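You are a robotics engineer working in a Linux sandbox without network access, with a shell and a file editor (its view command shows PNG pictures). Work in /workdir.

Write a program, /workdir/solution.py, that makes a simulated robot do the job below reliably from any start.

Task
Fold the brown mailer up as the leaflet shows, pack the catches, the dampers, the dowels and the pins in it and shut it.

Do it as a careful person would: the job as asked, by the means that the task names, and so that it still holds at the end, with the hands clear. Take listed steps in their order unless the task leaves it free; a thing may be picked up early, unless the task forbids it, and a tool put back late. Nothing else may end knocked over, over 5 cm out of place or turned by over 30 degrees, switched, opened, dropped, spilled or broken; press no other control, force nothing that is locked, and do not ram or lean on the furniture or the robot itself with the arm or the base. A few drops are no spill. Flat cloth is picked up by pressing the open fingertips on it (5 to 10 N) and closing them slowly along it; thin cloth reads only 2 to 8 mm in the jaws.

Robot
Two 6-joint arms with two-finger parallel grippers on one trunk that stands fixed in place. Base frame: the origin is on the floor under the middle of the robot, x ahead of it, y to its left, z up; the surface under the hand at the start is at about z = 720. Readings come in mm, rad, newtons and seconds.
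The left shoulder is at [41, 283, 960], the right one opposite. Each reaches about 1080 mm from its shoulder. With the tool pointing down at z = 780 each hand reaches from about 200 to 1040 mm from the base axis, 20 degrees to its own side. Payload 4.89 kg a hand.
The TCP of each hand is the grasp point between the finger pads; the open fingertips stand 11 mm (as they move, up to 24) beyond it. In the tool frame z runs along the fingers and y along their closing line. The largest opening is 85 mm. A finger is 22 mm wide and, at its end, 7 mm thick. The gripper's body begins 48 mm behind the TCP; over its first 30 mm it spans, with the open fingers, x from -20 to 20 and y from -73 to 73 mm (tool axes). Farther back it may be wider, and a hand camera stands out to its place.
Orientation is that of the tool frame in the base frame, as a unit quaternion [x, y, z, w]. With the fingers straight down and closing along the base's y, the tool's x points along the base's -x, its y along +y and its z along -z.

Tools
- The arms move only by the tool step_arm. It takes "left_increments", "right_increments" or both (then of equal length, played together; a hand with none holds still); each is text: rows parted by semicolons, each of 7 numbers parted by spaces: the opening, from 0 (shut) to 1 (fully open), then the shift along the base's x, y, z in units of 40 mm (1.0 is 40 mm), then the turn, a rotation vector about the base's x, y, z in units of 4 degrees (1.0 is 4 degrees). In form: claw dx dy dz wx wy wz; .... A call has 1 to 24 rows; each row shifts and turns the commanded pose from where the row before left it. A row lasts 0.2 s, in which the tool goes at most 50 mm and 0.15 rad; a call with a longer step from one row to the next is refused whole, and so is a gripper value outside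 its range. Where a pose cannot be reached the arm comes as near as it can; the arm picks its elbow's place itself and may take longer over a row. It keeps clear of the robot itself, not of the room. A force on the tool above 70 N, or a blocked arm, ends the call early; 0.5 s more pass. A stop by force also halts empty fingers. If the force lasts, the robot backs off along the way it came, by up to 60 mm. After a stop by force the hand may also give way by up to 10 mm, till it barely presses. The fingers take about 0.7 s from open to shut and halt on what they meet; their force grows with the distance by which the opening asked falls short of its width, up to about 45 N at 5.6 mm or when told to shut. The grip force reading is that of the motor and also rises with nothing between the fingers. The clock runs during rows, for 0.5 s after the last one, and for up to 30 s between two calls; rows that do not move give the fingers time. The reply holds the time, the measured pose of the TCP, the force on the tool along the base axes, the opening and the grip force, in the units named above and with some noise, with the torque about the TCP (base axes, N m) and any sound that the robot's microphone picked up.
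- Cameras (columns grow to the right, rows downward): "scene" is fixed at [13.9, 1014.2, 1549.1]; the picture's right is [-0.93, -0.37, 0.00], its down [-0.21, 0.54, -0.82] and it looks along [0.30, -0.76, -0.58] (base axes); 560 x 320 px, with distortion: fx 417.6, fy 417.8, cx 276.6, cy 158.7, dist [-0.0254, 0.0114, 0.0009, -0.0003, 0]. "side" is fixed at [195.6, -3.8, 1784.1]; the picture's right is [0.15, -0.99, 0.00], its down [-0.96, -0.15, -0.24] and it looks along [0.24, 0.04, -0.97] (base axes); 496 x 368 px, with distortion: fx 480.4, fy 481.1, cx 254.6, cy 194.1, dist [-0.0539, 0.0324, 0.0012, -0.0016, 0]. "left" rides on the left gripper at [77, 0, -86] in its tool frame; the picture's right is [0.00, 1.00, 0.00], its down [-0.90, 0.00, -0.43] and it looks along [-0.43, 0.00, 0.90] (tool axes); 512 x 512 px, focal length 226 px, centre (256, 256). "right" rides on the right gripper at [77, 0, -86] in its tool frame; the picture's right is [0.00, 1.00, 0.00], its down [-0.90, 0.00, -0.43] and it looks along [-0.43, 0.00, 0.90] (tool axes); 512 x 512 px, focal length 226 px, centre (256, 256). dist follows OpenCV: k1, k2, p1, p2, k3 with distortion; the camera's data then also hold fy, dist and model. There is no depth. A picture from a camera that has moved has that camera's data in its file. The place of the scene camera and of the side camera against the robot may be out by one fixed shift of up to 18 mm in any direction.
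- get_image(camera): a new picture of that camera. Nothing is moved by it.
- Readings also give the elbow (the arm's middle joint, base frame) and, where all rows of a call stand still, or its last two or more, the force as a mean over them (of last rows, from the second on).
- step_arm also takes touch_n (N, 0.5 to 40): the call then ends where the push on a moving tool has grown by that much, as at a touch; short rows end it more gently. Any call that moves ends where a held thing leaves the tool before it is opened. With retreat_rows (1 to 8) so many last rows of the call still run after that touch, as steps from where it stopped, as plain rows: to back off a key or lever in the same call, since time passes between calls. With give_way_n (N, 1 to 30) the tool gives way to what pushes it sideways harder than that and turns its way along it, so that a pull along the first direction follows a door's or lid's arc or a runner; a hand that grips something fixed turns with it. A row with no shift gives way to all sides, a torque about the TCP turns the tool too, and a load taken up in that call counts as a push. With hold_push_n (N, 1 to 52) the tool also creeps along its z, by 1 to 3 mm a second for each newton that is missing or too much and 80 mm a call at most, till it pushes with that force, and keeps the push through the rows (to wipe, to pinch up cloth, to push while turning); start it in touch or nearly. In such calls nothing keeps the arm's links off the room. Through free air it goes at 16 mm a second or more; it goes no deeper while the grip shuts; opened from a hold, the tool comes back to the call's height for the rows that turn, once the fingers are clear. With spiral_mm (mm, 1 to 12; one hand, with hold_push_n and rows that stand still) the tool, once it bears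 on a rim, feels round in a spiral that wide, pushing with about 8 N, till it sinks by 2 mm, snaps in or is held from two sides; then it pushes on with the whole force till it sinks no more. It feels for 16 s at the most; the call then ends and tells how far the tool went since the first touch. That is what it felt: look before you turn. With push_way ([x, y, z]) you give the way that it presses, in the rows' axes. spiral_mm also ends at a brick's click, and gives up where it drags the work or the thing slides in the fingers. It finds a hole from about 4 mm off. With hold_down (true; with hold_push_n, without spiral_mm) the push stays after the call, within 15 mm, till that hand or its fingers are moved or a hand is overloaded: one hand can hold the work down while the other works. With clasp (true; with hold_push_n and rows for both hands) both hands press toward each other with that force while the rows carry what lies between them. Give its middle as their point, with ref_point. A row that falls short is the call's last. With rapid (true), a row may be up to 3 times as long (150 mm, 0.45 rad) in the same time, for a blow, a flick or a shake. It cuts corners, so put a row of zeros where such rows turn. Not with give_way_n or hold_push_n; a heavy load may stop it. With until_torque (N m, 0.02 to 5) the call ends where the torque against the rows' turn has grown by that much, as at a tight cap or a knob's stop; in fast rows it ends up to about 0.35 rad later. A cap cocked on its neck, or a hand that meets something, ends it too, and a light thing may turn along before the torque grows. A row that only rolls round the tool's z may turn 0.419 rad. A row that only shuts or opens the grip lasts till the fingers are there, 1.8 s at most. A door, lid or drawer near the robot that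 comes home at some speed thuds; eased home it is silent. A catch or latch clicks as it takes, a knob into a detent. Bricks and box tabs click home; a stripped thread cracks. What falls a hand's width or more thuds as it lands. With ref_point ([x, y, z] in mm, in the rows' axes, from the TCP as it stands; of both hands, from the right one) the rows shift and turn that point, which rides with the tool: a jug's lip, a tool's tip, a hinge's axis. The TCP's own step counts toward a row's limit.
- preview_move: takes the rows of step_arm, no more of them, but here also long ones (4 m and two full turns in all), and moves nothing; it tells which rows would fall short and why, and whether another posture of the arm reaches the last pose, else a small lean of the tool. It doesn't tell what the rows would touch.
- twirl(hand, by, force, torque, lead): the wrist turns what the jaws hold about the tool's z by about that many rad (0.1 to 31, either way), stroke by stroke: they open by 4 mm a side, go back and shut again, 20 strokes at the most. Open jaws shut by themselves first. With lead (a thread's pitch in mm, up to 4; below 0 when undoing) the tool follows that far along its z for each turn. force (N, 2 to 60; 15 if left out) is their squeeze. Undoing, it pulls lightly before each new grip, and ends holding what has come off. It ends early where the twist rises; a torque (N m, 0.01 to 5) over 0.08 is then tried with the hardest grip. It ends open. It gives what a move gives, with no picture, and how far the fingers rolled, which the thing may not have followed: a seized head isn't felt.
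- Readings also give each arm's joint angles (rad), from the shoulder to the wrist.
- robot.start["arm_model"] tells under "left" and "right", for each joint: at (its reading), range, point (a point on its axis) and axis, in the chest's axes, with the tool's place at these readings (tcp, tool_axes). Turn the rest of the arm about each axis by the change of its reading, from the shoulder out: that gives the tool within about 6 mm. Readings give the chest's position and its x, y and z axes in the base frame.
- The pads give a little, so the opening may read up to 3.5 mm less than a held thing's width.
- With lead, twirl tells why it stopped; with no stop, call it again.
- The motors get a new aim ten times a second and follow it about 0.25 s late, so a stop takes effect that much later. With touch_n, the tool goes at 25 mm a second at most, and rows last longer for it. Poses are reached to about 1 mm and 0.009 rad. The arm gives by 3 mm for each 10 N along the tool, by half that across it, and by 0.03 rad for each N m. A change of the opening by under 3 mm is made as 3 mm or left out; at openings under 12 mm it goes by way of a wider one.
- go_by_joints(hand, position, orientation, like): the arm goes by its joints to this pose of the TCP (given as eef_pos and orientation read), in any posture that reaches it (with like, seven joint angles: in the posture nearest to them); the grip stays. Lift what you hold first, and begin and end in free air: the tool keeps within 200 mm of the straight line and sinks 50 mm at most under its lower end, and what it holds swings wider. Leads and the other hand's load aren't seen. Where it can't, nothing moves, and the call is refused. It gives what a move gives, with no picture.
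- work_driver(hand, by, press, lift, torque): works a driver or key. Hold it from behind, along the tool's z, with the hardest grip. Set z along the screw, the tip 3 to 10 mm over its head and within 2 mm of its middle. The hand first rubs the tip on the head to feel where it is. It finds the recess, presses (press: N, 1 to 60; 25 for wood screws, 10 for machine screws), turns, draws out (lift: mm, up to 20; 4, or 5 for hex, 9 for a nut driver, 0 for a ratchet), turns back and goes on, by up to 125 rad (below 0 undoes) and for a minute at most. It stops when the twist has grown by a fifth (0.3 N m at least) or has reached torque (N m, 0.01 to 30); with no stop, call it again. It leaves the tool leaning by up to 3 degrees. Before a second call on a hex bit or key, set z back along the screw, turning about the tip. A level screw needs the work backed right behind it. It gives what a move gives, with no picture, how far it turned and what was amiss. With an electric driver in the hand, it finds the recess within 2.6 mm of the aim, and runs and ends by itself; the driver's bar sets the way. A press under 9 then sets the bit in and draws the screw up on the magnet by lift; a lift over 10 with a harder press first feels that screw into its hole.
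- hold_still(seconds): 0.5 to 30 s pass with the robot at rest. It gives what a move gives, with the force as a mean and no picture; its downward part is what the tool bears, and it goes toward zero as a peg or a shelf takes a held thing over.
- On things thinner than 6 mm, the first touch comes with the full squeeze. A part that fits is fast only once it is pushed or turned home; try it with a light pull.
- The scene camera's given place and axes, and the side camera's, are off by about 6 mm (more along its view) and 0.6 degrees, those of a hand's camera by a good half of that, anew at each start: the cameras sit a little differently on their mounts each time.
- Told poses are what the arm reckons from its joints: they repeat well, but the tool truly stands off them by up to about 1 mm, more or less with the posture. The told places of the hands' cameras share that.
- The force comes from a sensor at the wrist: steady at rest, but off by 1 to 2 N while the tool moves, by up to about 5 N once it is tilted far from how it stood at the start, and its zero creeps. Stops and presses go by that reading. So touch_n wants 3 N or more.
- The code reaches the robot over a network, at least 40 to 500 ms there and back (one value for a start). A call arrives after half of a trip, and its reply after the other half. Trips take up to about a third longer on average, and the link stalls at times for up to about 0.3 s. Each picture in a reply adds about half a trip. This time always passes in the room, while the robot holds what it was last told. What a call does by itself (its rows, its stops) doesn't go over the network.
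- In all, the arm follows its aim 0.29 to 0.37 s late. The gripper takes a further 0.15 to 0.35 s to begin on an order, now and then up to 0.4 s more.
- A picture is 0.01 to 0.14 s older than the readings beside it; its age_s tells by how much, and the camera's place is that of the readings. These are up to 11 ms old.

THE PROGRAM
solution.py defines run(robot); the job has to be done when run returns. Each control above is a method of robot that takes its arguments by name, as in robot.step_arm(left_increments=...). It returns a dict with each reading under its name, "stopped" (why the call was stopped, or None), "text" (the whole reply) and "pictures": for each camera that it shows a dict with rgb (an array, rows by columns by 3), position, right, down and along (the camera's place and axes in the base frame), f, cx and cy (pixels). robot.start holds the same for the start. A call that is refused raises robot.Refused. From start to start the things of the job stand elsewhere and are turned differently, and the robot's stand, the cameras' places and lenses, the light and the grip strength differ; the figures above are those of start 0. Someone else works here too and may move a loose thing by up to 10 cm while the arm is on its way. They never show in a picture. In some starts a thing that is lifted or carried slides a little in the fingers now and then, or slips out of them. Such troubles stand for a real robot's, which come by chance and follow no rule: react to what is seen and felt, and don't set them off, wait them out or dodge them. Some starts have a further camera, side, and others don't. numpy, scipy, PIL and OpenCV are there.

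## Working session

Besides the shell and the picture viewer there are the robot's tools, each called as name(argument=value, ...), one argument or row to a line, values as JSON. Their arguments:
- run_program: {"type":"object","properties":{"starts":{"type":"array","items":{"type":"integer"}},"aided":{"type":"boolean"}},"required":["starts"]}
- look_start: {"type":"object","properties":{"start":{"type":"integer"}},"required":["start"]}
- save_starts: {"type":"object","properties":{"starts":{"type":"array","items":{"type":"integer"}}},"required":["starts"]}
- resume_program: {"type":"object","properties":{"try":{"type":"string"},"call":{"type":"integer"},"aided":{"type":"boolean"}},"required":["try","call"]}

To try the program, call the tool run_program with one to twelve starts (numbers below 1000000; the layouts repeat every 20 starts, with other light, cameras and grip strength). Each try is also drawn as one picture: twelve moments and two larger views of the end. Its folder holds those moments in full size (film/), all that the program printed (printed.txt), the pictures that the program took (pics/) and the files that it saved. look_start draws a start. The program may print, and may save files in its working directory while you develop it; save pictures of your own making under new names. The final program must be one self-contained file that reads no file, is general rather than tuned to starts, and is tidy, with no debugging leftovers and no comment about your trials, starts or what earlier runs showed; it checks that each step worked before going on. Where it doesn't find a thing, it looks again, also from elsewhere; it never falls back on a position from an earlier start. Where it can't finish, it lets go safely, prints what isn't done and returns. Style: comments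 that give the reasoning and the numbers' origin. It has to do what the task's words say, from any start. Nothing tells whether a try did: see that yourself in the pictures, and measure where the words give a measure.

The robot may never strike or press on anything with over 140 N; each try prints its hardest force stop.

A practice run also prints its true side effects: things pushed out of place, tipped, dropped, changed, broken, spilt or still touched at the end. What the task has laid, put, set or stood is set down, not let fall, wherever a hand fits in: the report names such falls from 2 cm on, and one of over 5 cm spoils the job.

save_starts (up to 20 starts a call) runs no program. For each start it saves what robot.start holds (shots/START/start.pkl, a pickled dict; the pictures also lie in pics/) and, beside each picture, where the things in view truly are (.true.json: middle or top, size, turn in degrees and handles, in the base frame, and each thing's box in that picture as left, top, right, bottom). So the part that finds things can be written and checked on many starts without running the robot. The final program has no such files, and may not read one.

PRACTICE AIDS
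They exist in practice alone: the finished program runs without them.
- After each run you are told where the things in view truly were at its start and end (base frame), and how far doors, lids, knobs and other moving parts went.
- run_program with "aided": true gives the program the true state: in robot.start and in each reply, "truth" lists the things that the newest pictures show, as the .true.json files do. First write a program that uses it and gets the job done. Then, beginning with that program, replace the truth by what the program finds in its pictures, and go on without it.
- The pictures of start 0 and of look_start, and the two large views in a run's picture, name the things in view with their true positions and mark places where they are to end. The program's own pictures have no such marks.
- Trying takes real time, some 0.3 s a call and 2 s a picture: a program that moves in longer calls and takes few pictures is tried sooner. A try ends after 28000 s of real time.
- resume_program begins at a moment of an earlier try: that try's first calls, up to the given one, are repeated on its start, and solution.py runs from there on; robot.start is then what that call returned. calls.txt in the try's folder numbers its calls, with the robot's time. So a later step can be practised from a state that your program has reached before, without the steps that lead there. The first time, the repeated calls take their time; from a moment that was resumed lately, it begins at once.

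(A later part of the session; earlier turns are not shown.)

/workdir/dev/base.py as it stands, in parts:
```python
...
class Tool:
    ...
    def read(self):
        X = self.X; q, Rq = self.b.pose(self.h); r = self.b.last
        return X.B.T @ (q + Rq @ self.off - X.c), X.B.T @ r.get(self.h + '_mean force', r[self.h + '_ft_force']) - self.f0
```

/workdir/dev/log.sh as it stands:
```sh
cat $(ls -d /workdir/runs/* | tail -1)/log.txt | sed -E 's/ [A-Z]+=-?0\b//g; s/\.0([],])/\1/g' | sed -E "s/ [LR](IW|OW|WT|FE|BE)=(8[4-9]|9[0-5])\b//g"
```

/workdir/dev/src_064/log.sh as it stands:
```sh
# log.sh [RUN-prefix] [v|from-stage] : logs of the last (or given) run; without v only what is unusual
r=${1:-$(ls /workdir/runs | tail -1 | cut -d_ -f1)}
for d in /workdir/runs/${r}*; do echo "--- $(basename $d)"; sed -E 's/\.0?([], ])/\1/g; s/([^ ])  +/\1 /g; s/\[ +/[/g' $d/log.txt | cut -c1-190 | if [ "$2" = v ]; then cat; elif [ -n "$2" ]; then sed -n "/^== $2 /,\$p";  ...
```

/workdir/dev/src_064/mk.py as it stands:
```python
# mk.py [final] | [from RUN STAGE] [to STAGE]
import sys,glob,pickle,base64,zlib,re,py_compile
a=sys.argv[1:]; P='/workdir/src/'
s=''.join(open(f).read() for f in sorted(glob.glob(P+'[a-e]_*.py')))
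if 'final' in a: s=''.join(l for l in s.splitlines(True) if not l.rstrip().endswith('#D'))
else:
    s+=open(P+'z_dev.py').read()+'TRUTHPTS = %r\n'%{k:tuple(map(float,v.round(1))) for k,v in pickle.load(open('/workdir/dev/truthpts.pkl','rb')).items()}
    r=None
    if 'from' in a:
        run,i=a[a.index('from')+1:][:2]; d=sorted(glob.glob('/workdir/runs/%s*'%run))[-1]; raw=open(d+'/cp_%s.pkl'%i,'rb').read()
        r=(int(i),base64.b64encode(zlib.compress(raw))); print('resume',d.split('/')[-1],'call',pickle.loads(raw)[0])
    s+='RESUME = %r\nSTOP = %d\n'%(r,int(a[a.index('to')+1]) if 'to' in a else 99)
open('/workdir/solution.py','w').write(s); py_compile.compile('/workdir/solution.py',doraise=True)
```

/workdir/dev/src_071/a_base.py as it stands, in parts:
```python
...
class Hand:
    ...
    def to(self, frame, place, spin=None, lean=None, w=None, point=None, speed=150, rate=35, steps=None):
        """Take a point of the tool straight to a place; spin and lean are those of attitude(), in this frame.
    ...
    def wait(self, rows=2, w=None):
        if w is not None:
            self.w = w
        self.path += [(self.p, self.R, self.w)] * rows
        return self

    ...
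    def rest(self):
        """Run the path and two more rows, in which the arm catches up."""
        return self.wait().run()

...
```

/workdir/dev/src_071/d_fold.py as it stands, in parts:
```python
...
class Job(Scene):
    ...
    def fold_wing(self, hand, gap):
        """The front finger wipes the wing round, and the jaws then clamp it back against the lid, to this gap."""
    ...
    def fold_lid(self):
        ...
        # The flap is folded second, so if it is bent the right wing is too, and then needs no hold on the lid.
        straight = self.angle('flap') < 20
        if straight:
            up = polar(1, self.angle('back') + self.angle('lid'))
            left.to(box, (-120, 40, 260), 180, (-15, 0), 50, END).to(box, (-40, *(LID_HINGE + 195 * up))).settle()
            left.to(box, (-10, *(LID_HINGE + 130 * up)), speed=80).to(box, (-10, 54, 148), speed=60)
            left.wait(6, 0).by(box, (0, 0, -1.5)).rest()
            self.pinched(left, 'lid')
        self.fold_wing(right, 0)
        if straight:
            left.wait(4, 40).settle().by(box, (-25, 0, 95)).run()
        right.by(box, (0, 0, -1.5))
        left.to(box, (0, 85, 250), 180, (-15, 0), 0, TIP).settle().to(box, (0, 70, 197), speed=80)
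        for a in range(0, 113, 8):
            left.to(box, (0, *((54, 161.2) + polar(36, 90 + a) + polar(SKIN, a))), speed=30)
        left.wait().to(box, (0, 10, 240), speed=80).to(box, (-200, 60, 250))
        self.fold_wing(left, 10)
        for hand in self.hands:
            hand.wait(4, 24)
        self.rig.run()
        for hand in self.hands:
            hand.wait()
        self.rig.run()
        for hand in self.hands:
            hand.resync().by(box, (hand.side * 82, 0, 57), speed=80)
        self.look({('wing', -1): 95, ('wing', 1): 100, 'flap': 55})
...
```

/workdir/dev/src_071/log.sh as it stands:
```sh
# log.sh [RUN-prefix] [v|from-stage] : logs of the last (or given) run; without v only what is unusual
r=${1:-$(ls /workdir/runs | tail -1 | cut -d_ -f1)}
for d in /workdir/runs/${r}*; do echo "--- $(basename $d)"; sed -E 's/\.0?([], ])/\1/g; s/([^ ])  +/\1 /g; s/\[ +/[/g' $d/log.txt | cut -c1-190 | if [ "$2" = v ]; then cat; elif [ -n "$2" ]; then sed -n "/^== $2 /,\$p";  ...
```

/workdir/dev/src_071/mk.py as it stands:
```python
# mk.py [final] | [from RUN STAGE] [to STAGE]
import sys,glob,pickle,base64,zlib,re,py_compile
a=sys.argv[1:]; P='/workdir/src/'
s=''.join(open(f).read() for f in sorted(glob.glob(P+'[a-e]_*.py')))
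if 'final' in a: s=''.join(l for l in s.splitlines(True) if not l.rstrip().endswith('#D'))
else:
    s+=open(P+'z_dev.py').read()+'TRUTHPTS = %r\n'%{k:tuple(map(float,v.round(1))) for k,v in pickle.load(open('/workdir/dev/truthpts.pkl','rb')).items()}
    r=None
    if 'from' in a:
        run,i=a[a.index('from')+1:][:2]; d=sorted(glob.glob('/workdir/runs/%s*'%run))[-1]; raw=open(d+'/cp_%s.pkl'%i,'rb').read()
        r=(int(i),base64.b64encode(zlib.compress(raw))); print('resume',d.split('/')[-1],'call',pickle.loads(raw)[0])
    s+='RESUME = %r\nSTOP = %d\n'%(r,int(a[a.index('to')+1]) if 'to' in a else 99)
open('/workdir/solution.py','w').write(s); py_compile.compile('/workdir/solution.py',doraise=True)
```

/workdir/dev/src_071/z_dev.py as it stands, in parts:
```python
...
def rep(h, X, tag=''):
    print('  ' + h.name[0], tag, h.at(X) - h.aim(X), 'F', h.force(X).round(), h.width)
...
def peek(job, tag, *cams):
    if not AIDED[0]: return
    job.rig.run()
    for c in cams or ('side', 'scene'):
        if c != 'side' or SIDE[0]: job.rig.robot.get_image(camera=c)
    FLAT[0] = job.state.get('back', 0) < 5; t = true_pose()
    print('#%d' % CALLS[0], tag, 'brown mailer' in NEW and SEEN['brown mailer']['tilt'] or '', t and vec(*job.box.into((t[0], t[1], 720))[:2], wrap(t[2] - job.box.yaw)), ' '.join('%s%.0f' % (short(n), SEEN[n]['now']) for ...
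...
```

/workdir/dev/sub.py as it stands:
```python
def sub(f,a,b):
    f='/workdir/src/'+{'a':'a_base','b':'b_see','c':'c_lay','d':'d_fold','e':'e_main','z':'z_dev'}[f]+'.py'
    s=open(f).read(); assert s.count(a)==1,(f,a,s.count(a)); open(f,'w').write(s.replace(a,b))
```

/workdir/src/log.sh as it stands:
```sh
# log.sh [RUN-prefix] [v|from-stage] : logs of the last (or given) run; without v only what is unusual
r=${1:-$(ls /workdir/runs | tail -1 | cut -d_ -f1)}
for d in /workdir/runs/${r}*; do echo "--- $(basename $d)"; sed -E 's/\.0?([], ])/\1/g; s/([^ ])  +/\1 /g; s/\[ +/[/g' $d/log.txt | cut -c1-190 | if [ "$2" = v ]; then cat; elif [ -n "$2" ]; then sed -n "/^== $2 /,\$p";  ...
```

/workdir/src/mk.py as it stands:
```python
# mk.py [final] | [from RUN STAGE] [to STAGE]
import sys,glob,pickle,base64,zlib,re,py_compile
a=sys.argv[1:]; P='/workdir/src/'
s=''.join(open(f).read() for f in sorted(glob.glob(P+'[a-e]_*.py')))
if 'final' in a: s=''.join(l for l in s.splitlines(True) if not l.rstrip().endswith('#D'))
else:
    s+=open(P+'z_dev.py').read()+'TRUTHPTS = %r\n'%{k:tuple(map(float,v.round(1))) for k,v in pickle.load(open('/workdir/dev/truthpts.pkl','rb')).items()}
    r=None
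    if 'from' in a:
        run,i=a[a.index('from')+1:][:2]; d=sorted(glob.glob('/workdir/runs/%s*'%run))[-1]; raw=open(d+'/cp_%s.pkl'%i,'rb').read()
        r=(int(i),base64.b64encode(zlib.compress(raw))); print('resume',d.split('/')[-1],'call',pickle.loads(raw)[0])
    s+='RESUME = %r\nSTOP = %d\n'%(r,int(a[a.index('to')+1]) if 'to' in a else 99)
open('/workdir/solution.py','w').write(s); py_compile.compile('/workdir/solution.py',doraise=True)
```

run_program(
  starts=[61,63,64,65,66,69],
  aided=true,
)

```text
start 61: the program ran to its end; ended at 690 s after 263 calls; force stops 0; side effects: none; picture: runs/071_start61/film.png
truly, at the start (base frame, mm): brown mailer middle [507.0, -3.0, 721.0], turned -88.0 degrees; catches middle [620.0, 397.0, 729.0], turned 134.0 degrees; brown mailer inside top [511.0, -3.0, 723.0], turned -88.0 degrees; dampers middle [739.0, 194.0, 729.0], turned -147.0 degrees; dowels middle [759.0, -211.0, 729.0], turned 106.0 degrees; pins middle [666.0, -372.0, 729.0], turned 55.0 degrees; brown mailer right back ear middle [591.0, -119.0, 721.0], turned to 0.0 degrees (shut 90.0, open 0.0); brown mailer right lid wing middle [672.0, -105.0, 721.0], turned to 0.0 degrees (shut 90.0, open 0.0); brown mailer right inner wall middle [512.0, -190.0, 721.0], turned to 0.0 degrees (shut 90.0, open 0.0); brown mailer right wall top middle [512.0, -159.0, 721.0], turned to 0.0 degrees (shut 90.0, open 0.0); brown mailer right outer wall middle [511.0, -129.0, 721.0], turned to -0.0 degrees (shut 90.0, open 0.0); brown mailer left inner wall middle [501.0, 184.0, 721.0], turned to 0.0 degrees (shut 90.0, open 0.0); brown mailer left wall top middle [502.0, 154.0, 721.0], turned to 0.0 degrees (shut 90.0, open 0.0);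 brown mailer left back ear middle [584.0, 118.0, 721.0], turned to 0.0 degrees (shut 90.0, open 0.0); brown mailer left outer wall middle [503.0, 123.0, 721.0], turned to -0.0 degrees (shut 90.0, open 0.0); brown mailer left lid wing middle [666.0, 109.0, 721.0], turned to 0.0 degrees (shut 90.0, open 0.0)
truly, at the end (base frame, mm): brown mailer middle [494.0, 2.0, 721.0], turned -88.0 degrees; brown mailer left wall top middle [491.0, 97.0, 776.0], turned to 92.7 degrees (shut 90.0, open 0.0); brown mailer right wall top middle [497.0, -93.0, 777.0], turned to 87.2 degrees (shut 90.0, open 0.0); brown mailer left outer wall middle [491.0, 100.0, 749.0], turned to 89.5 degrees (shut 90.0, open 0.0); brown mailer right outer wall middle [497.0, -97.0, 749.0], turned to 89.5 degrees (shut 90.0, open 0.0); brown mailer left lid wing middle [491.0, 87.0, 755.0], turned to 93.8 degrees (shut 90.0, open 0.0); brown mailer left inner wall middle [491.0, 93.0, 749.0], turned to 86.6 degrees (shut 90.0, open 0.0); brown mailer right inner wall middle [496.0, -90.0, 750.0], turned to 92.0 degrees (shut 90.0, open 0.0); brown mailer right lid wing middle [496.0, -81.0, 756.0], turned to 103.3 degrees (shut 90.0, open 0.0); brown mailer lid middle [494.0, 2.0, 775.0], turned to 90.2 degrees (shut 90.0, open 0.0); brown mailer back wall middle [547.0, 3.0, 749.0], turned to 91.2 degrees (shut 90.0, open 0.0); brown mailer tuck flap middle [442.0, 0.0, 750.0], turned to 89.3 degrees (shut 90.0, open 0.0); brown mailer front wall middle [439.0, 0.0, 749.0], turned to 89.2 degrees (shut 90.0, open 0.0); mailer leaflet middle [919.0, 98.0, 853.0], turned -84.0 degrees
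truly, parts that move: brown mailer right back ear turns from 90 (shut) to 0 (open) degrees: 0 at the start, -0.1 to 163.3 on the way, 89.5 at the end; brown mailer right lid wing turns from 90 (shut) to 0 (open) degrees: 0 at the start, 0 to 172 on the way, 103.3 at the end; brown mailer right inner wall turns from 90 (shut) to 0 (open) degrees: 0 at the start, 0 to 107.2 on the way, 92 at the end; brown mailer right wall top turns from 90 (shut) to 0 (open) degrees: 0 at the start, 0 to 99.6 on the way, 87.2 at the end; brown mailer right outer wall turns from 90 (shut) to 0 (open) degrees: -0 at the start, -0.2 to 90.5 on the way, 89.5 at the end; brown mailer left inner wall turns from 90 (shut) to 0 (open) degrees: 0 at the start, 0 to 105.2 on the way, 86.6 at the end; brown mailer left wall top turns from 90 (shut) to 0 (open) degrees: 0 at the start, 0 to 99.2 on the way, 92.7 at the end; brown mailer left back ear turns from 90 (shut) to 0 (open) degrees: 0 at the start, 0 to 161 on the way, 89.5 at the end

start 63: the program ran to its end; ended at 800 s after 310 calls; force stops 0; side effects: none; picture: runs/071_start63/film.png
truly, at the start (base frame, mm): brown mailer middle [453.0, -140.0, 721.0], turned -45.0 degrees; catches middle [408.0, 297.0, 729.0], turned -27.0 degrees; brown mailer inside top [455.0, -137.0, 723.0], turned -45.0 degrees; dampers middle [530.0, 266.0, 729.0], turned 44.0 degrees; dowels middle [493.0, -481.0, 729.0], turned -1.0 degrees; pins middle [392.0, -318.0, 729.0], turned -58.0 degrees; brown mailer left lid wing middle [491.0, 51.0, 721.0], turned to 0.0 degrees (shut 90.0, open 0.0); brown mailer tuck flap middle [620.0, 29.0, 721.0], turned to -0.0 degrees (shut 90.0, open 0.0); brown mailer lid middle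 [567.0, -25.0, 721.0], turned to -0.0 degrees (shut 90.0, open 0.0); brown mailer left back ear middle [425.0, 1.0, 721.0], turned to 0.0 degrees (shut 90.0, open 0.0); brown mailer right inner wall middle [585.0, -272.0, 721.0], turned to 0.0 degrees (shut 90.0, open 0.0); brown mailer back wall middle [510.0, -82.0, 721.0], turned to -0.0 degrees (shut 90.0, open 0.0); brown mailer right wall top middle [564.0, -250.0, 721.0], turned to 0.0 degrees (shut 90.0, open 0.0); brown mailer right front ear middle [480.0, -280.0, 721.0], turned to -0.0 degrees (shut 90.0, open 0.0); brown mailer right lid wing middle [643.0, -100.0, 721.0], turned to 0.0 degrees (shut 90.0, open 0.0); brown mailer right outer wall middle [542.0, -229.0, 721.0], turned to -0.0 degrees (shut 90.0, open 0.0)
truly, at the end (base frame, mm): brown mailer middle [484.0, 1.0, 721.0], turned -90.0 degrees; brown mailer right wall top middle [485.0, -94.0, 777.0], turned to 88.4 degrees (shut 90.0, open 0.0); brown mailer left wall top middle [484.0, 97.0, 776.0], turned to 92.1 degrees (shut 90.0, open 0.0); brown mailer right outer wall middle [485.0, -97.0, 749.0], turned to 89.5 degrees (shut 90.0, open 0.0); brown mailer left outer wall middle [484.0, 100.0, 749.0], turned to 89.5 degrees (shut 90.0, open 0.0); brown mailer right inner wall middle [485.0, -90.0, 750.0], turned to 90.8 degrees (shut 90.0, open 0.0); brown mailer left lid wing middle [484.0, 87.0, 755.0], turned to 93.8 degrees (shut 90.0, open 0.0); brown mailer right lid wing middle [485.0, -81.0, 756.0], turned to 103.3 degrees (shut 90.0, open 0.0); brown mailer left inner wall middle [484.0, 93.0, 749.0], turned to 87.1 degrees (shut 90.0, open 0.0); brown mailer lid middle [485.0, 1.0, 775.0], turned to 90.4 degrees (shut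 90.0, open 0.0); brown mailer back wall middle [538.0, 2.0, 749.0], turned to 91.2 degrees (shut 90.0, open 0.0); brown mailer tuck flap middle [433.0, 1.0, 750.0], turned to 89.2 degrees (shut 90.0, open 0.0); brown mailer front wall middle [430.0, 1.0, 749.0], turned to 89.2 degrees (shut 90.0, open 0.0); mailer leaflet middle [849.0, -164.0, 853.0], turned -94.0 degrees
truly, parts that move: brown mailer left lid wing turns from 90 (shut) to 0 (open) degrees: 0 at the start, 0 to 169.8 on the way, 93.8 at the end; brown mailer tuck flap turns from 90 (shut) to 0 (open) degrees: -0 at the start, -1.6 to 112.4 on the way, 89.2 at the end; brown mailer lid turns from 90 (shut) to 0 (open) degrees: -0 at the start, -1.8 to 90.4 on the way, 90.4 at the end; brown mailer left back ear turns from 90 (shut) to 0 (open) degrees: 0 at the start, 0 to 165.9 on the way, 89.5 at the end; brown mailer right inner wall turns from 90 (shut) to 0 (open) degrees: 0 at the start, 0 to 109.3 on the way, 90.8 at the end; brown mailer back wall turns from 90 (shut) to 0 (open) degrees: -0 at the start, -0 to 134.7 on the way, 91.2 at the end; brown mailer right wall top turns from 90 (shut) to 0 (open) degrees: 0 at the start, 0 to 98.1 on the way, 88.4 at the end; brown mailer right front ear turns from 90 (shut) to 0 (open) degrees: -0 at the start, -0.3 to 166.8 on the way, 89.7 at the end

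start 64: the program ran to its end; ended at 780 s after 308 calls; force stops 0; side effects: none; picture: runs/071_start64/film.png
truly, at the start (base frame, mm): brown mailer middle [511.0, -72.0, 721.0], turned -80.0 degrees; catches middle [450.0, 235.0, 729.0], turned 142.0 degrees; brown mailer inside top [515.0, -72.0, 723.0], turned -80.0 degrees; dampers middle [744.0, 175.0, 729.0], turned -170.0 degrees; dowels middle [652.0, -251.0, 729.0], turned 2.0 degrees; pins middle [537.0, -404.0, 729.0], turned 90.0 degrees; brown mailer right inner wall middle [544.0, -257.0, 721.0], turned to 0.0 degrees (shut 90.0, open 0.0); brown mailer right wall top middle [539.0, -227.0, 721.0], turned to 0.0 degrees (shut 90.0, open 0.0); brown mailer right outer wall middle [533.0, -196.0, 721.0], turned to -0.0 degrees (shut 90.0, open 0.0); brown mailer right back ear middle [611.0, -175.0, 721.0], turned to 0.0 degrees (shut 90.0, open 0.0); brown mailer right front ear middle [453.0, -203.0, 721.0], turned to -0.0 degrees (shut 90.0, open 0.0); brown mailer right lid wing middle [690.0, -149.0, 721.0], turned to 0.0 degrees (shut 90.0, open 0.0); brown mailer left lid wing middle [653.0, 61.0, 721.0], turned to 0.0 degrees (shut 90.0, open 0.0); brown mailer left back ear middle [570.0, 58.0, 721.0], turned to 0.0 degrees (shut 90.0, open 0.0); brown mailer left inner wall middle [479.0, 112.0, 721.0], turned to 0.0 degrees (shut 90.0, open 0.0); brown mailer left wall top middle [484.0, 82.0, 721.0], turned to 0.0 degrees (shut 90.0, open 0.0)
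truly, at the end (base frame, mm): brown mailer middle [500.0, 3.0, 721.0], turned -89.0 degrees; brown mailer left wall top middle [498.0, 98.0, 776.0], turned to 90.6 degrees (shut 90.0, open 0.0); brown mailer right wall top middle [503.0, -93.0, 777.0], turned to 89.1 degrees (shut 90.0, open 0.0); brown mailer left outer wall middle [498.0, 101.0, 749.0], turned to 89.5 degrees (shut 90.0, open 0.0); brown mailer left lid wing middle [498.0, 88.0, 755.0], turned to 93.1 degrees (shut 90.0, open 0.0); brown mailer left inner wall middle [498.0, 94.0, 749.0], turned to 88.7 degrees (shut 90.0, open 0.0); brown mailer right outer wall middle [503.0, -96.0, 749.0], turned to 89.5 degrees (shut 90.0, open 0.0); brown mailer right inner wall middle [502.0, -89.0, 750.0], turned to 90.2 degrees (shut 90.0, open 0.0); brown mailer right lid wing middle [502.0, -80.0, 755.0], turned to 103.3 degrees (shut 90.0, open 0.0); brown mailer lid middle [500.0, 3.0, 775.0], turned to 90.6 degrees (shut 90.0, open 0.0); brown mailer back wall middle [554.0, 4.0, 749.0], turned to 91.3 degrees (shut 90.0, open 0.0); brown mailer tuck flap middle [449.0, 1.0, 749.0], turned to 89.0 degrees (shut 90.0, open 0.0); brown mailer front wall middle [446.0, 1.0, 749.0], turned to 89.1 degrees (shut 90.0, open 0.0); mailer leaflet middle [939.0, -147.0, 853.0], turned -98.0 degrees
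truly, parts that move: brown mailer right inner wall turns from 90 (shut) to 0 (open) degrees: 0 at the start, 0 to 109.9 on the way, 90.2 at the end; brown mailer right wall top turns from 90 (shut) to 0 (open) degrees: 0 at the start, 0 to 98.4 on the way, 89.1 at the end; brown mailer right outer wall turns from 90 (shut) to 0 (open) degrees: -0 at the start, -0.4 to 90.5 on the way, 89.5 at the end; brown mailer right back ear turns from 90 (shut) to 0 (open) degrees: 0 at the start, -0.1 to 160.7 on the way, 89.5 at the end; brown mailer right front ear turns from 90 (shut) to 0 (open) degrees: -0 at the start, -0.5 to 165.3 on the way, 89.5 at the end; brown mailer right lid wing turns from 90 (shut) to 0 (open) degrees: 0 at the start, 0 to 172 on the way, 103.3 at the end; brown mailer left lid wing turns from 90 (shut) to 0 (open) degrees: 0 at the start, 0 to 169.4 on the way, 93.1 at the end; brown mailer left back ear turns from 90 (shut) to 0 (open) degrees: 0 at the start, 0 to 163.7 on the way, 89.5 at the end

start 65: the program ran to its end; ended at 790 s after 316 calls; force stops 0; side effects: none; picture: runs/071_start65/film.png
truly, at the start (base frame, mm): brown mailer middle [654.0, 48.0, 721.0], turned 173.0 degrees; catches middle [514.0, 342.0, 729.0], turned 33.0 degrees; brown mailer inside top [654.0, 44.0, 723.0], turned 173.0 degrees; dampers middle [523.0, 247.0, 729.0], turned -124.0 degrees; dowels middle [588.0, -363.0, 729.0], turned -138.0 degrees; pins middle [814.0, -279.0, 729.0], turned 78.0 degrees; brown mailer tuck flap middle [625.0, -188.0, 721.0], turned to -0.0 degrees (shut 90.0, open 0.0); brown mailer right front ear middle [547.0, 142.0, 721.0], turned to -0.0 degrees (shut 90.0, open 0.0); brown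 mailer lid middle [634.0, -112.0, 721.0], turned to -0.0 degrees (shut 90.0, open 0.0); brown mailer right lid wing middle [528.0, -100.0, 721.0], turned to 0.0 degrees (shut 90.0, open 0.0); brown mailer front wall middle [665.0, 128.0, 721.0], turned to 0.0 degrees (shut 90.0, open 0.0); brown mailer right outer wall middle [529.0, 63.0, 721.0], turned to -0.0 degrees (shut 90.0, open 0.0); brown mailer left lid wing middle [740.0, -127.0, 721.0], turned to 0.0 degrees (shut 90.0, open 0.0); brown mailer right wall top middle [499.0, 67.0, 721.0], turned to 0.0 degrees (shut 90.0, open 0.0); brown mailer right inner wall middle [469.0, 71.0, 721.0], turned to 0.0 degrees (shut 90.0, open 0.0); brown mailer back wall middle [644.0, -33.0, 721.0], turned to -0.0 degrees (shut 90.0, open 0.0)
truly, at the end (base frame, mm): brown mailer middle [550.0, -2.0, 721.0], turned -89.0 degrees; brown mailer left wall top middle [549.0, 94.0, 777.0], turned to 87.7 degrees (shut 90.0, open 0.0); brown mailer right wall top middle [550.0, -97.0, 777.0], turned to 85.8 degrees (shut 90.0, open 0.0); brown mailer left outer wall middle [549.0, 97.0, 749.0], turned to 89.5 degrees (shut 90.0, open 0.0); brown mailer left lid wing middle [549.0, 84.0, 755.0], turned to 93.2 degrees (shut 90.0, open 0.0); brown mailer left inner wall middle [549.0, 90.0, 750.0], turned to 91.6 degrees (shut 90.0, open 0.0); brown mailer right outer wall middle [551.0, -100.0, 749.0], turned to 89.5 degrees (shut 90.0, open 0.0); brown mailer right inner wall middle [550.0, -93.0, 750.0], turned to 93.4 degrees (shut 90.0, open 0.0); brown mailer right lid wing middle [550.0, -84.0, 756.0], turned to 103.3 degrees (shut 90.0, open 0.0); brown mailer lid middle [550.0, -2.0, 775.0], turned to 90.1 degrees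 (shut 90.0, open 0.0); brown mailer back wall middle [603.0, -1.0, 749.0], turned to 91.2 degrees (shut 90.0, open 0.0); brown mailer tuck flap middle [498.0, -2.0, 750.0], turned to 89.4 degrees (shut 90.0, open 0.0); brown mailer front wall middle [495.0, -2.0, 749.0], turned to 89.2 degrees (shut 90.0, open 0.0); mailer leaflet middle [1005.0, -88.0, 853.0], turned -96.0 degrees
truly, parts that move: brown mailer tuck flap turns from 90 (shut) to 0 (open) degrees: -0 at the start, -1.3 to 114.3 on the way, 89.4 at the end; brown mailer right front ear turns from 90 (shut) to 0 (open) degrees: -0 at the start, -0.2 to 164 on the way, 89.5 at the end; brown mailer lid turns from 90 (shut) to 0 (open) degrees: -0 at the start, -1.5 to 90.1 on the way, 90.1 at the end; brown mailer right lid wing turns from 90 (shut) to 0 (open) degrees: 0 at the start, 0 to 172 on the way, 103.3 at the end; brown mailer front wall turns from 90 (shut) to 0 (open) degrees: 0 at the start, -0.9 to 94 on the way, 89.2 at the end; brown mailer right outer wall turns from 90 (shut) to 0 (open) degrees: -0 at the start, -0.3 to 90.5 on the way, 89.5 at the end; brown mailer left lid wing turns from 90 (shut) to 0 (open) degrees: 0 at the start, 0 to 170.2 on the way, 93.2 at the end; brown mailer right wall top turns from 90 (shut) to 0 (open) degrees: 0 at the start, 0 to 98.8 on the way, 85.8 at the end

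start 66: the program ran to its end; ended at 775 s after 286 calls; force stops 0; side effects: none; picture: runs/071_start66/film.png
truly, at the start (base frame, mm): brown mailer middle [492.0, 56.0, 721.0], turned -60.0 degrees; catches middle [671.0, 322.0, 729.0], turned -42.0 degrees; brown mailer inside top [495.0, 58.0, 723.0], turned -60.0 degrees; dampers middle [468.0, 431.0, 729.0], turned -145.0 degrees; dowels middle [718.0, -94.0, 729.0], turned 144.0 degrees; pins middle [520.0, -360.0, 729.0], turned -132.0 degrees; brown mailer left lid wing middle [580.0, 229.0, 721.0], turned to 0.0 degrees (shut 90.0, open 0.0); brown mailer tuck flap middle [699.0, 173.0, 721.0], turned to -0.0 degrees (shut 90.0, open 0.0); mailer leaflet middle [865.0, 179.0, 853.0], turned -80.0 degrees; brown mailer lid middle [632.0, 136.0, 721.0], turned to -0.0 degrees (shut 90.0, open 0.0); brown mailer left back ear middle [503.0, 199.0, 721.0], turned to 0.0 degrees (shut 90.0, open 0.0); brown mailer right inner wall middle [584.0, -107.0, 721.0], turned to 0.0 degrees (shut 90.0, open 0.0); brown mailer right wall top middle [569.0, -80.0, 721.0], turned to 0.0 degrees (shut 90.0, open 0.0); brown mailer right outer wall middle [554.0, -54.0, 721.0], turned to -0.0 degrees (shut 90.0, open 0.0); brown mailer back wall middle [563.0, 96.0, 721.0], turned to -0.0 degrees (shut 90.0, open 0.0); brown mailer right front ear middle [481.0, -87.0, 721.0], turned to -0.0 degrees (shut 90.0, open 0.0)
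truly, at the end (base frame, mm): brown mailer middle [488.0, 3.0, 721.0], turned -89.0 degrees; catches middle [469.0, 39.0, 732.0], turned -89.0 degrees; brown mailer right wall top middle [490.0, -92.0, 777.0], turned to 86.1 degrees (shut 90.0, open 0.0); brown mailer left wall top middle [487.0, 98.0, 776.0], turned to 90.6 degrees (shut 90.0, open 0.0); brown mailer right outer wall middle [490.0, -95.0, 749.0], turned to 89.5 degrees (shut 90.0, open 0.0); brown mailer left outer wall middle [487.0, 102.0, 749.0], turned to 89.5 degrees (shut 90.0, open 0.0); brown mailer left lid wing middle [487.0, 89.0, 755.0], turned to 92.9 degrees (shut 90.0, open 0.0); brown mailer right inner wall middle [490.0, -88.0, 750.0], turned to 93.2 degrees (shut 90.0, open 0.0); brown mailer right lid wing middle [490.0, -79.0, 756.0], turned to 103.3 degrees (shut 90.0, open 0.0); brown mailer left inner wall middle [487.0, 95.0, 749.0], turned to 88.7 degrees (shut 90.0, open 0.0); brown mailer lid middle [489.0, 3.0, 775.0], turned to 89.9 degrees (shut 90.0, open 0.0); brown mailer back wall middle [542.0, 4.0, 749.0], turned to 91.3 degrees (shut 90.0, open 0.0); brown mailer tuck flap middle [437.0, 2.0, 750.0], turned to 89.6 degrees (shut 90.0, open 0.0); brown mailer front wall middle [434.0, 2.0, 749.0], turned to 89.1 degrees (shut 90.0, open 0.0); mailer leaflet middle [865.0, 179.0, 853.0], turned -80.0 degrees
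truly, parts that move: brown mailer left lid wing turns from 90 (shut) to 0 (open) degrees: 0 at the start, 0 to 170.4 on the way, 92.9 at the end; brown mailer tuck flap turns from 90 (shut) to 0 (open) degrees: -0 at the start, -1.8 to 111.6 on the way, 89.6 at the end; brown mailer lid turns from 90 (shut) to 0 (open) degrees: -0 at the start, -1.2 to 89.9 on the way, 89.9 at the end; brown mailer left back ear turns from 90 (shut) to 0 (open) degrees: 0 at the start, 0 to 167.2 on the way, 89.5 at the end; brown mailer right inner wall turns from 90 (shut) to 0 (open) degrees: 0 at the start, 0 to 110.4 on the way, 93.2 at the end; brown mailer right wall top turns from 90 (shut) to 0 (open) degrees: 0 at the start, 0 to 99.3 on the way, 86.1 at the end; brown mailer right outer wall turns from 90 (shut) to 0 (open) degrees: -0 at the start, -0.3 to 90.5 on the way, 89.5 at the end; brown mailer back wall turns from 90 (shut) to 0 (open) degrees: -0 at the start, -0 to 134.5 on the way, 91.3 at the end

start 69: the program ran to its end; ended at 869 s after 290 calls; force stops 0; side effects: none; picture: runs/071_start69/film.png
truly, at the start (base frame, mm): brown mailer middle [385.0, -43.0, 721.0], turned -94.0 degrees; catches middle [558.0, 136.0, 729.0], turned 49.0 degrees; brown mailer inside top [389.0, -43.0, 723.0], turned -94.0 degrees; dampers middle [386.0, 233.0, 729.0], turned -114.0 degrees; dowels middle [386.0, -354.0, 729.0], turned -52.0 degrees; pins middle [409.0, -479.0, 729.0], turned -21.0 degrees; brown mailer left lid wing middle [555.0, 52.0, 721.0], turned to 0.0 degrees (shut 90.0, open 0.0); mailer leaflet middle [770.0, -78.0, 853.0], turned -94.0 degrees; brown mailer tuck flap middle [622.0, -60.0, 721.0], turned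 to -0.0 degrees (shut 90.0, open 0.0); brown mailer left back ear middle [474.0, 70.0, 721.0], turned to 0.0 degrees (shut 90.0, open 0.0); brown mailer lid middle [546.0, -55.0, 721.0], turned to -0.0 degrees (shut 90.0, open 0.0); brown mailer right inner wall middle [372.0, -229.0, 721.0], turned to 0.0 degrees (shut 90.0, open 0.0); brown mailer back wall middle [467.0, -49.0, 721.0], turned to -0.0 degrees (shut 90.0, open 0.0); brown mailer right wall top middle [374.0, -199.0, 721.0], turned to 0.0 degrees (shut 90.0, open 0.0); brown mailer right back ear middle [457.0, -167.0, 721.0], turned to 0.0 degrees (shut 90.0, open 0.0); brown mailer right lid wing middle [539.0, -161.0, 721.0], turned to 0.0 degrees (shut 90.0, open 0.0)
truly, at the end (base frame, mm): brown mailer middle [485.0, -3.0, 721.0], turned -90.0 degrees; brown mailer right wall top middle [485.0, -99.0, 777.0], turned to 86.6 degrees (shut 90.0, open 0.0); brown mailer left wall top middle [486.0, 92.0, 777.0], turned to 90.3 degrees (shut 90.0, open 0.0); brown mailer right outer wall middle [485.0, -102.0, 749.0], turned to 89.5 degrees (shut 90.0, open 0.0); brown mailer left outer wall middle [486.0, 95.0, 749.0], turned to 89.5 degrees (shut 90.0, open 0.0); brown mailer right inner wall middle [485.0, -95.0, 750.0], turned to 92.6 degrees (shut 90.0, open 0.0); brown mailer left lid wing middle [486.0, 82.0, 755.0], turned to 94.6 degrees (shut 90.0, open 0.0); brown mailer right lid wing middle [485.0, -86.0, 756.0], turned to 103.3 degrees (shut 90.0, open 0.0); brown mailer left inner wall middle [486.0, 88.0, 749.0], turned to 89.0 degrees (shut 90.0, open 0.0); brown mailer lid middle [486.0, -3.0, 775.0], turned to 90.4 degrees (shut 90.0, open 0.0); mailer leaflet middle [770.0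, -78.0, 853.0], turned -94.0 degrees; brown mailer back wall middle [539.0, -4.0, 749.0], turned to 91.2 degrees (shut 90.0, open 0.0); brown mailer tuck flap middle [434.0, -3.0, 749.0], turned to 89.2 degrees (shut 90.0, open 0.0); brown mailer front wall middle [431.0, -3.0, 749.0], turned to 89.2 degrees (shut 90.0, open 0.0)
truly, parts that move: brown mailer left lid wing turns from 90 (shut) to 0 (open) degrees: 0 at the start, 0 to 169.7 on the way, 94.6 at the end; brown mailer tuck flap turns from 90 (shut) to 0 (open) degrees: -0 at the start, -2.1 to 111.5 on the way, 89.2 at the end; brown mailer left back ear turns from 90 (shut) to 0 (open) degrees: 0 at the start, 0 to 164.3 on the way, 89.5 at the end; brown mailer lid turns from 90 (shut) to 0 (open) degrees: -0 at the start, -1.6 to 90.4 on the way, 90.4 at the end; brown mailer right inner wall turns from 90 (shut) to 0 (open) degrees: 0 at the start, 0 to 110.5 on the way, 92.6 at the end; brown mailer back wall turns from 90 (shut) to 0 (open) degrees: -0 at the start, -0 to 134.7 on the way, 91.2 at the end; brown mailer right wall top turns from 90 (shut) to 0 (open) degrees: 0 at the start, 0 to 99.4 on the way, 86.6 at the end; brown mailer right back ear turns from 90 (shut) to 0 (open) degrees: 0 at the start, -0.1 to 165.5 on the way, 89.5 at the end
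```

```bash
cd /workdir; sh src/log.sh 071 | head -120
```

```text
--- 071_start61
#96 look [490.8 -14.4 -90.9] ag 0.79 [2 -1.5 -0.2] Ba51 Lo45 | FW85 LOW39
#128 top [-0.5 0.1 0.1] FW90 LOW37 RIW92 RWT87
#133 top [-0.5 0.1 0.1] 
#159 top [-0.8 1.5 0.3] LIW86 LWT93
#164 top [-0.8 1.5 0.3] 
lid 89.5
The mailer is folded, packed and shut.
--- 071_start63
#178 top [-0.5 0.1 0.2] FW90 LOW38 RIW92 RWT88
#183 top [-0.5 0.1 0.2] 
#206 top [-0.4 -0 -0.1] LIW87 LWT92
#211 top [-0.5 -0.1 -0.2] 
lid 89.5
The mailer is folded, packed and shut.
--- 071_start64
#176 top [0.2 -1 -0.5] FW90 RIW90 RWT89
#181 top [0.2 -1 -0.5] 
#204 top [-0.1 -0.1 0.3] LIW95 LWT84
#209 top [-0 0.2 0.6] LIW89 LWT91
lid 90.5
The mailer is folded, packed and shut.
--- 071_start65
#174 top [-0.9 -0.6 -0.1] FW90 RIW96 RWT83
#179 top [-0.6 -0.6 -0.2] RIW94 RWT86
#203 top [-0.2 0.9 -0.2] LIW93 LWT87
#208 top [-0.2 0.9 -0.2] 
lid 89.5
The mailer is folded, packed and shut.
--- 071_start66
#153 top [-1.1 -0.4 0.4] FW90 LOW40 RIW97 RWT82
#158 top [-1.1 -0.4 0.4] RIW94 RWT87
#183 top [0.6 0.7 -0.1] LIW89 LWT91
#188 top [0.5 0.5 -0.3] 
lid 89.5
The mailer is folded, packed and shut.
--- 071_start69
#159 top [-1.2 -0.1 0 ] FW91 RIW96 RWT84
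#164 top [-1.2 -0.1 0 ] RIW93 RWT87
#187 top [-0.5 -0.1 0.3] LIW92 LWT87
#192 top [-0.3 0.1 -0.1] LIW89 LWT90
lid 90.5
The mailer is folded, packed and shut.
```

```bash
cd /workdir; sh src/log.sh 071_start66 9 | head -70; ls runs/071_start66 | grep -v fit_ | head -30; ls runs/071_start66/film
```

```text
--- 071_start66
== 9 packing the catches at call 190
#195 look [479.5 -0.4 -91.2] ag 0.95 [0 0.3 -0.4] 
#197 catches top 18 [-326 185] 49 q 0.76 0.94 [-0 -0.1 9 -0.2 0 ]
#199 look [479.8 -0.6 -91.4] ag 0.98 [0.4 0.7 -0.6] 
grip catches 65.9 26.3
  l put [-0.2 0.9 0.3] F [-0 0 -1] 65.9
#208 catches top 20.7 [-35 -17] 179 q 0.92 0.00 [0.5 0.3 12 -179 0 ]
[-0.2 0.4 12 ] 0
== 10 packing the dampers at call 208
#211 dampers top 18 [-431 -22] -54 q 0.84 0.91 [0.1 -0.1 9 0.5 0 ]
#213 look [479.9 -0.3 -91.4] ag 0.97 [-0 0.8 -0.6] 
grip dampers 69.8 25.7
  l put [0.2 -0.7 0.6] F [-0 -1 -0] 69.8
#221 dampers top 20.7 [-31 22] 179 q 0.88 0.00 [1.6 -0.9 12 -179 0 ]
[0.1 -0.7 12 ] 0
== 11 packing the dowels at call 221
#223 dowels top 18 [139 291] -179 q 0.92 0.93 [-1.7 0.3 9 0.4 0 ]
#225 look [479.6 -0.6 -90.9] ag 0.93 [0.4 0.6 0 ] 
grip dowels 55.1 25.2
  r put [-0.5 -0 -0.6] F [0 -0 0] 55.1
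#234 dowels top 20.7 [38 -19] 179 q 0.96 0.00 [-1.5 -1.4 12 1 0 ]
[-0.3 0 12 ] 0
== 12 packing the pins at call 234
#237 pins top 18 [405 56] 0 q 0.99 0.92 [2.2 1 9 0.8 0 ]
#239 look [479.5 -0.6 -90.9] ag 0.93 [0.5 0.6 0 ] 
grip pins 51.8 26.3
  r put [0 -0.5 0 ] F [0 0 -1] 51.8
#248 pins top 20.7 [41 21] 179 q 0.98 0.00 [-1.3 -4 12 -180 0 ]
[-0 1.1 12 ] 0
== 13 folding the wings and the flap at call 248
#251 look [479.7 -0.5 -91.2] ag 0.98 [0.1 0.5 -0.5] 
  l lid [0.5 0.1 1.9] F [-2 -1 4] 2.9
  r wing [-0.4 -1 0.4] F [0 -3 -1] 7.6
  l wing [-0.7 0.3 0.9] F [-3 1 2] 9.4
#269 look [488.7 3.1 -89.5] ag 0.99 [-0.2 0.5 -0.5] Fl51 Lw98 Rw105 | LLW93 RLW104 TF54
== 14 shutting the lid at call 269
  r press [-0 1.5 5 ] F [0 -2 18] 0.0
#278 bent [0.1 -0.7 0.6] BW91 L37 TF111
  l [0.1 -1.1 1.9] F [-2 -3 5] 33.8
#281 in [0.1 -0.7 0.6] L66
  l [-0.1 -1.5 1.3] F [2 -3 2] 34.6
  l shut [-0.6 0.1 0.9] F [-0 0 4] 33.5
#286 look [488.6 3.5 -89.2] ag 0.97 [-0.3 0.4 -0.3] Li83 Fl81 | L90 TF90
lid 89.5
The mailer is folded, packed and shut.
calls.txt
cp_0.pkl
cp_1.pkl
cp_10.pkl
cp_11.pkl
cp_12.pkl
cp_13.pkl
cp_14.pkl
cp_2.pkl
cp_3.pkl
cp_4.pkl
cp_5.pkl
cp_6.pkl
cp_7.pkl
cp_8.pkl
cp_9.pkl
film
film.png
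log.txt
pics
printed.txt
solution.py
00_0s.png
01_46s.png
02_84s.png
03_127s.png
04_186s.png
05_268s.png
06_354s.png
07_429s.png
08_533s.png
09_630s.png
10_741s.png
11_775s.png
```

View /workdir/runs/071_start66/film.png

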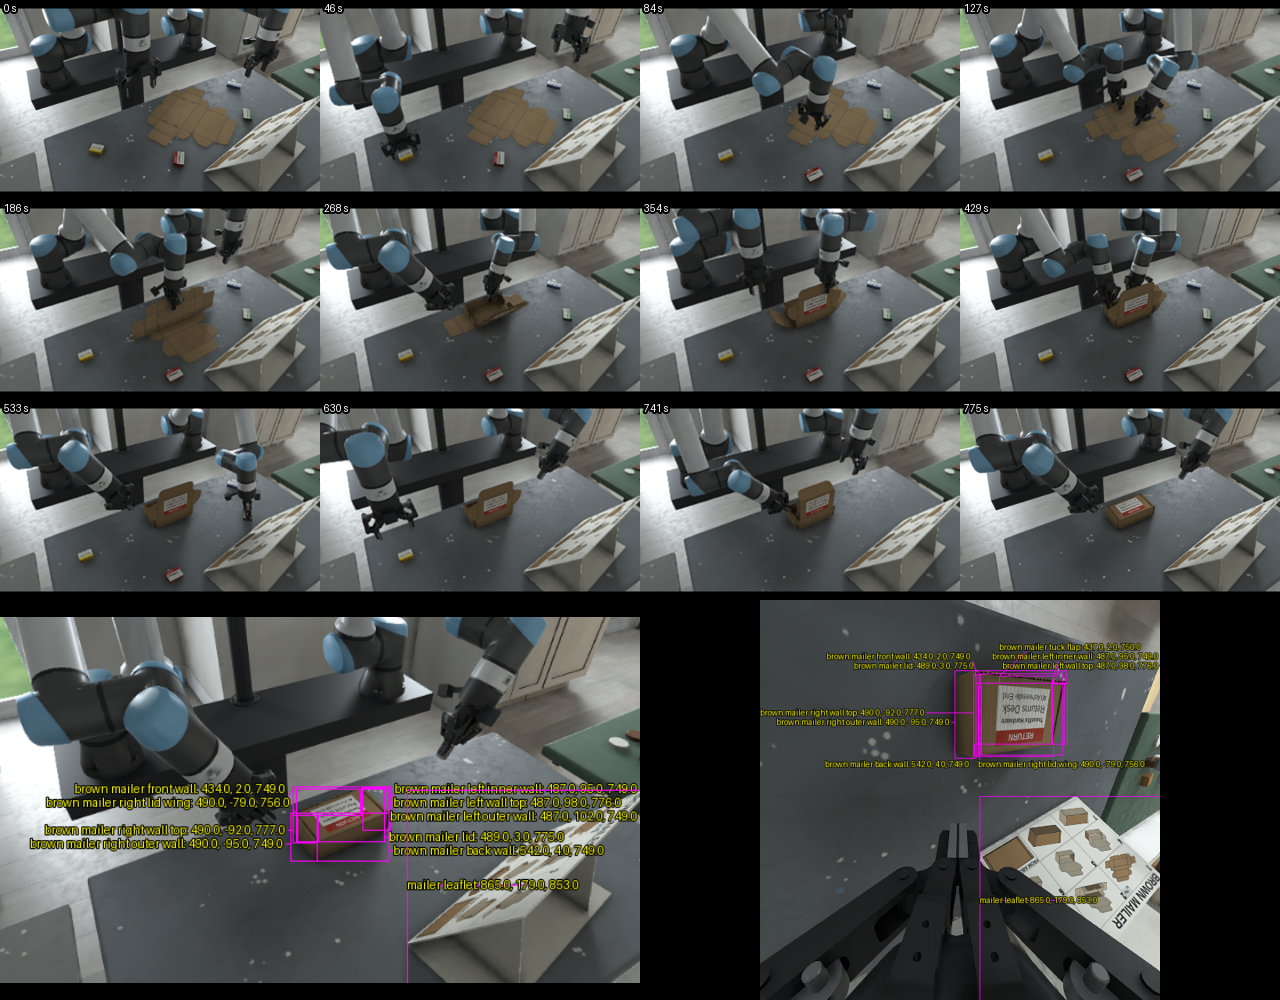

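```bash
cd /workdir
cat > /tmp/e.py <<'EOF'
exec(open('/workdir/dev/sub.py').read())
sub('d','self.fold_wing(right, 0)','self.fold_wing(right, 8.5)')
sub('d','''        left.wait().to(box, (0, 10, 240), speed=80).to(box, (-200, 60, 250))
        self.fold_wing(left, 10)
''','''        left.rest(); peek(self, 'flap'); rep(left, box); rep(right, box)  #D
        left.wait().to(box, (0, 10, 240), speed=80).to(box, (-200, 60, 250))
        self.fold_wing(left, 10)
        peek(self, 'wings'); rep(right, box)  #D
''')
EOF
python3 /tmp/e.py; python3 src/mk.py from 071_start66 13
```

```text
resume 071_start66 call 248
```

resume_program(
  try="071_start66",
  call=248,
  aided=true,
)

```text
start 66: the program ran to its end; ended at 808 s after 84 calls; force stops 0; side effects: none; picture: runs/072_start66/film.png
truly, at the start (base frame, mm): brown mailer middle [492.0, 56.0, 721.0], turned -60.0 degrees; catches middle [671.0, 322.0, 729.0], turned -42.0 degrees; brown mailer inside top [495.0, 58.0, 723.0], turned -60.0 degrees; dampers middle [468.0, 431.0, 729.0], turned -145.0 degrees; dowels middle [718.0, -94.0, 729.0], turned 144.0 degrees; pins middle [520.0, -360.0, 729.0], turned -132.0 degrees; brown mailer left lid wing middle [580.0, 229.0, 721.0], turned to 0.0 degrees (shut 90.0, open 0.0); brown mailer tuck flap middle [699.0, 173.0, 721.0], turned to -0.0 degrees (shut 90.0, open 0.0); mailer leaflet middle [865.0, 179.0, 853.0], turned -80.0 degrees; brown mailer lid middle [632.0, 136.0, 721.0], turned to -0.0 degrees (shut 90.0, open 0.0); brown mailer left back ear middle [503.0, 199.0, 721.0], turned to 0.0 degrees (shut 90.0, open 0.0); brown mailer right inner wall middle [584.0, -107.0, 721.0], turned to 0.0 degrees (shut 90.0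, open 0.0); brown mailer right wall top middle [569.0, -80.0, 721.0], turned to 0.0 degrees (shut 90.0, open 0.0); brown mailer right outer wall middle [554.0, -54.0, 721.0], turned to -0.0 degrees (shut 90.0, open 0.0); brown mailer back wall middle [563.0, 96.0, 721.0], turned to -0.0 degrees (shut 90.0, open 0.0); brown mailer right front ear middle [481.0, -87.0, 721.0], turned to -0.0 degrees (shut 90.0, open 0.0)
truly, at the end (base frame, mm): brown mailer middle [518.0, -160.0, 721.0], turned -174.0 degrees; catches middle [575.0, -151.0, 732.0], turned -174.0 degrees; brown mailer inside top [519.0, -164.0, 723.0], turned -174.0 degrees; dampers middle [577.0, -189.0, 732.0], turned -174.0 degrees; dowels middle [513.0, -157.0, 732.0], turned 6.0 degrees; pins middle [514.0, -195.0, 732.0], turned -174.0 degrees; brown mailer tuck flap middle [523.0, -203.0, 902.0], turned to 27.6 degrees (shut 90.0, open 0.0); brown mailer lid middle [524.0, -214.0, 829.0], turned to 0.5 degrees (shut 90.0, open 0.0); brown mailer left lid wing middle [620.0, -187.0, 830.0], turned to 56.0 degrees (shut 90.0, open 0.0); brown mailer right lid wing middle [440.0, -204.0, 830.0], turned to 103.5 degrees (shut 90.0, open 0.0); brown mailer left wall top middle [613.0, -150.0, 777.0], turned to 90.3 degrees (shut 90.0, open 0.0); brown mailer back wall middle [524.0, -214.0, 749.0], turned to 89.6 degrees (shut 90.0, open 0.0); brown mailer right wall top middle [424.0, -171.0, 777.0], turned to 86.0 degrees (shut 90.0, open 0.0); brown mailer left inner wall middle [610.0, -150.0, 749.0], turned to 90.2 degrees (shut 90.0, open 0.0); brown mailer left outer wall middle [616.0, -150.0, 749.0], turned to 89.5 degrees (shut 90.0, open 0.0); brown mailer front wall middle [512.0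, -107.0, 749.0], turned to 89.9 degrees (shut 90.0, open 0.0)
truly, parts that move: brown mailer left lid wing turns from 90 (shut) to 0 (open) degrees: 0 at the start, 0 to 99.8 on the way, 56 at the end; brown mailer tuck flap turns from 90 (shut) to 0 (open) degrees: -0 at the start, -1.8 to 108.6 on the way, 27.6 at the end; brown mailer lid turns from 90 (shut) to 0 (open) degrees: -0 at the start, -6.1 to 8.1 on the way, 0.5 at the end; brown mailer left back ear turns from 90 (shut) to 0 (open) degrees: 0 at the start, 0 to 167.2 on the way, 89.5 at the end; brown mailer right inner wall turns from 90 (shut) to 0 (open) degrees: 0 at the start, 0 to 110.4 on the way, 93.3 at the end; brown mailer right wall top turns from 90 (shut) to 0 (open) degrees: 0 at the start, 0 to 99.3 on the way, 86 at the end; brown mailer right outer wall turns from 90 (shut) to 0 (open) degrees: -0 at the start, -0.3 to 90.5 on the way, 89.5 at the end; brown mailer back wall turns from 90 (shut) to 0 (open) degrees: -0 at the start, -0 to 134.5 on the way, 89.6 at the end
```

```bash
cd /workdir; sh src/log.sh "" v | head -40
```

```text
--- 072_start66
== 13 folding the wings and the flap at call 249
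#252 look [479.3 -0.5 -91.2] ag 0.97 [0.1 0.1 -0.5] Fr90 Ba91 | LBE90 LIW89 LOW90 LWT91 RBE90 ROW90 RWT86
  l lid [-0.4 0.6 1.6] F [-1 -1 4] 3.2
  r wing [0.5 -0.6 0.5] F [1 0 -2] 7.6
#263 flap [1.3 4.7 4.2] BW91 L8 RFE90 RIW93 RLW172 TF109
  l [0.5 0.4 5 ] F [-0 -0 9] 0.0
  r [-0.5 -0.6 0.3] F [-3 0 -2] 11.2
  l wing [-1.5 -0.5 -0 ] F [-7 -2 -1] 35.6
#268 wings 3 [-3.6 2.6 -0.8] LLW100 L-0 TF58
  r [2.4 0.8 1.2] F [6 3 2] 7.9
NOTE #269 ['r1 (left hand): the held thing left the tool]
#275 look [492.4 -13.8 -92.2] ag 0.22 [-74.2 -76.7 64 ] Fr80 Li14 Fl65 Lw95 Rw100 | FW90 LLW56 L-6 TF26
#275 look [332.2 162.8 -82.2] ag 0.25 [1.2 -302.9 74.1] Fr90 Ba86 Fl115 Lw100 
folding the wings and the flap: the mailer is not where and as it should be
SNAG
#280 snag 64 [114 -21.1 -65.4] 
#287 look [463.3 -12.5 -90.8] ag 0.11 [25 -87.9 76.8] Ba105 | TF9
#287 look [598.4 -172.2 -58.5] ag 0.09 [-72.5 97.2 109.1] Fr75 Ba120 
folding the wings and the flap: the mailer is not where and as it should be
SNAG
#292 snag 46 [91.5 29.6 -76 ] 
#299 look [479.8 -8.7 -94.2] ag 0.02 [21.3 -154.9 79.4] Fr105 Ba100 | LFE90 L0 RLW104 TF28
#299 look [523 -148.4 -152.3] ag 0.13 [-6.3 -11.3 21.4] Fr60 Ba89 
folding the wings and the flap: the mailer is not where and as it should be
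SNAG
#304 snag [159 42.1 -82.4] 
#311 look [481.2 4.7 -93.8] ag 0.01 [18.4 -168.1 79.9] Fr120 Ba100 
#311 look [520.1 -149 -149.2] ag 0.11 [-3.3 -11.1 24.5] Fr56 Ba91 
folding the wings and the flap: the mailer is not where and as it should be
SNAG
#316 snag [159 42.1 -82.4] 
#323 look [481.8 4 -94.4] ag 0.01 [17.8 -167.4 79.3] Fr105 Ba100 
#323 look [510.7 -142.4 -146.2] ag 0.11 [5.3 -18.7 27.5] Fr65 Ba89 
folding the wings and the flap: the mailer is not where and as it should be
SNAG
#328 snag [159 42.1 -82.4] 
Not done: folding the wings and the flap, shutting the lid
```

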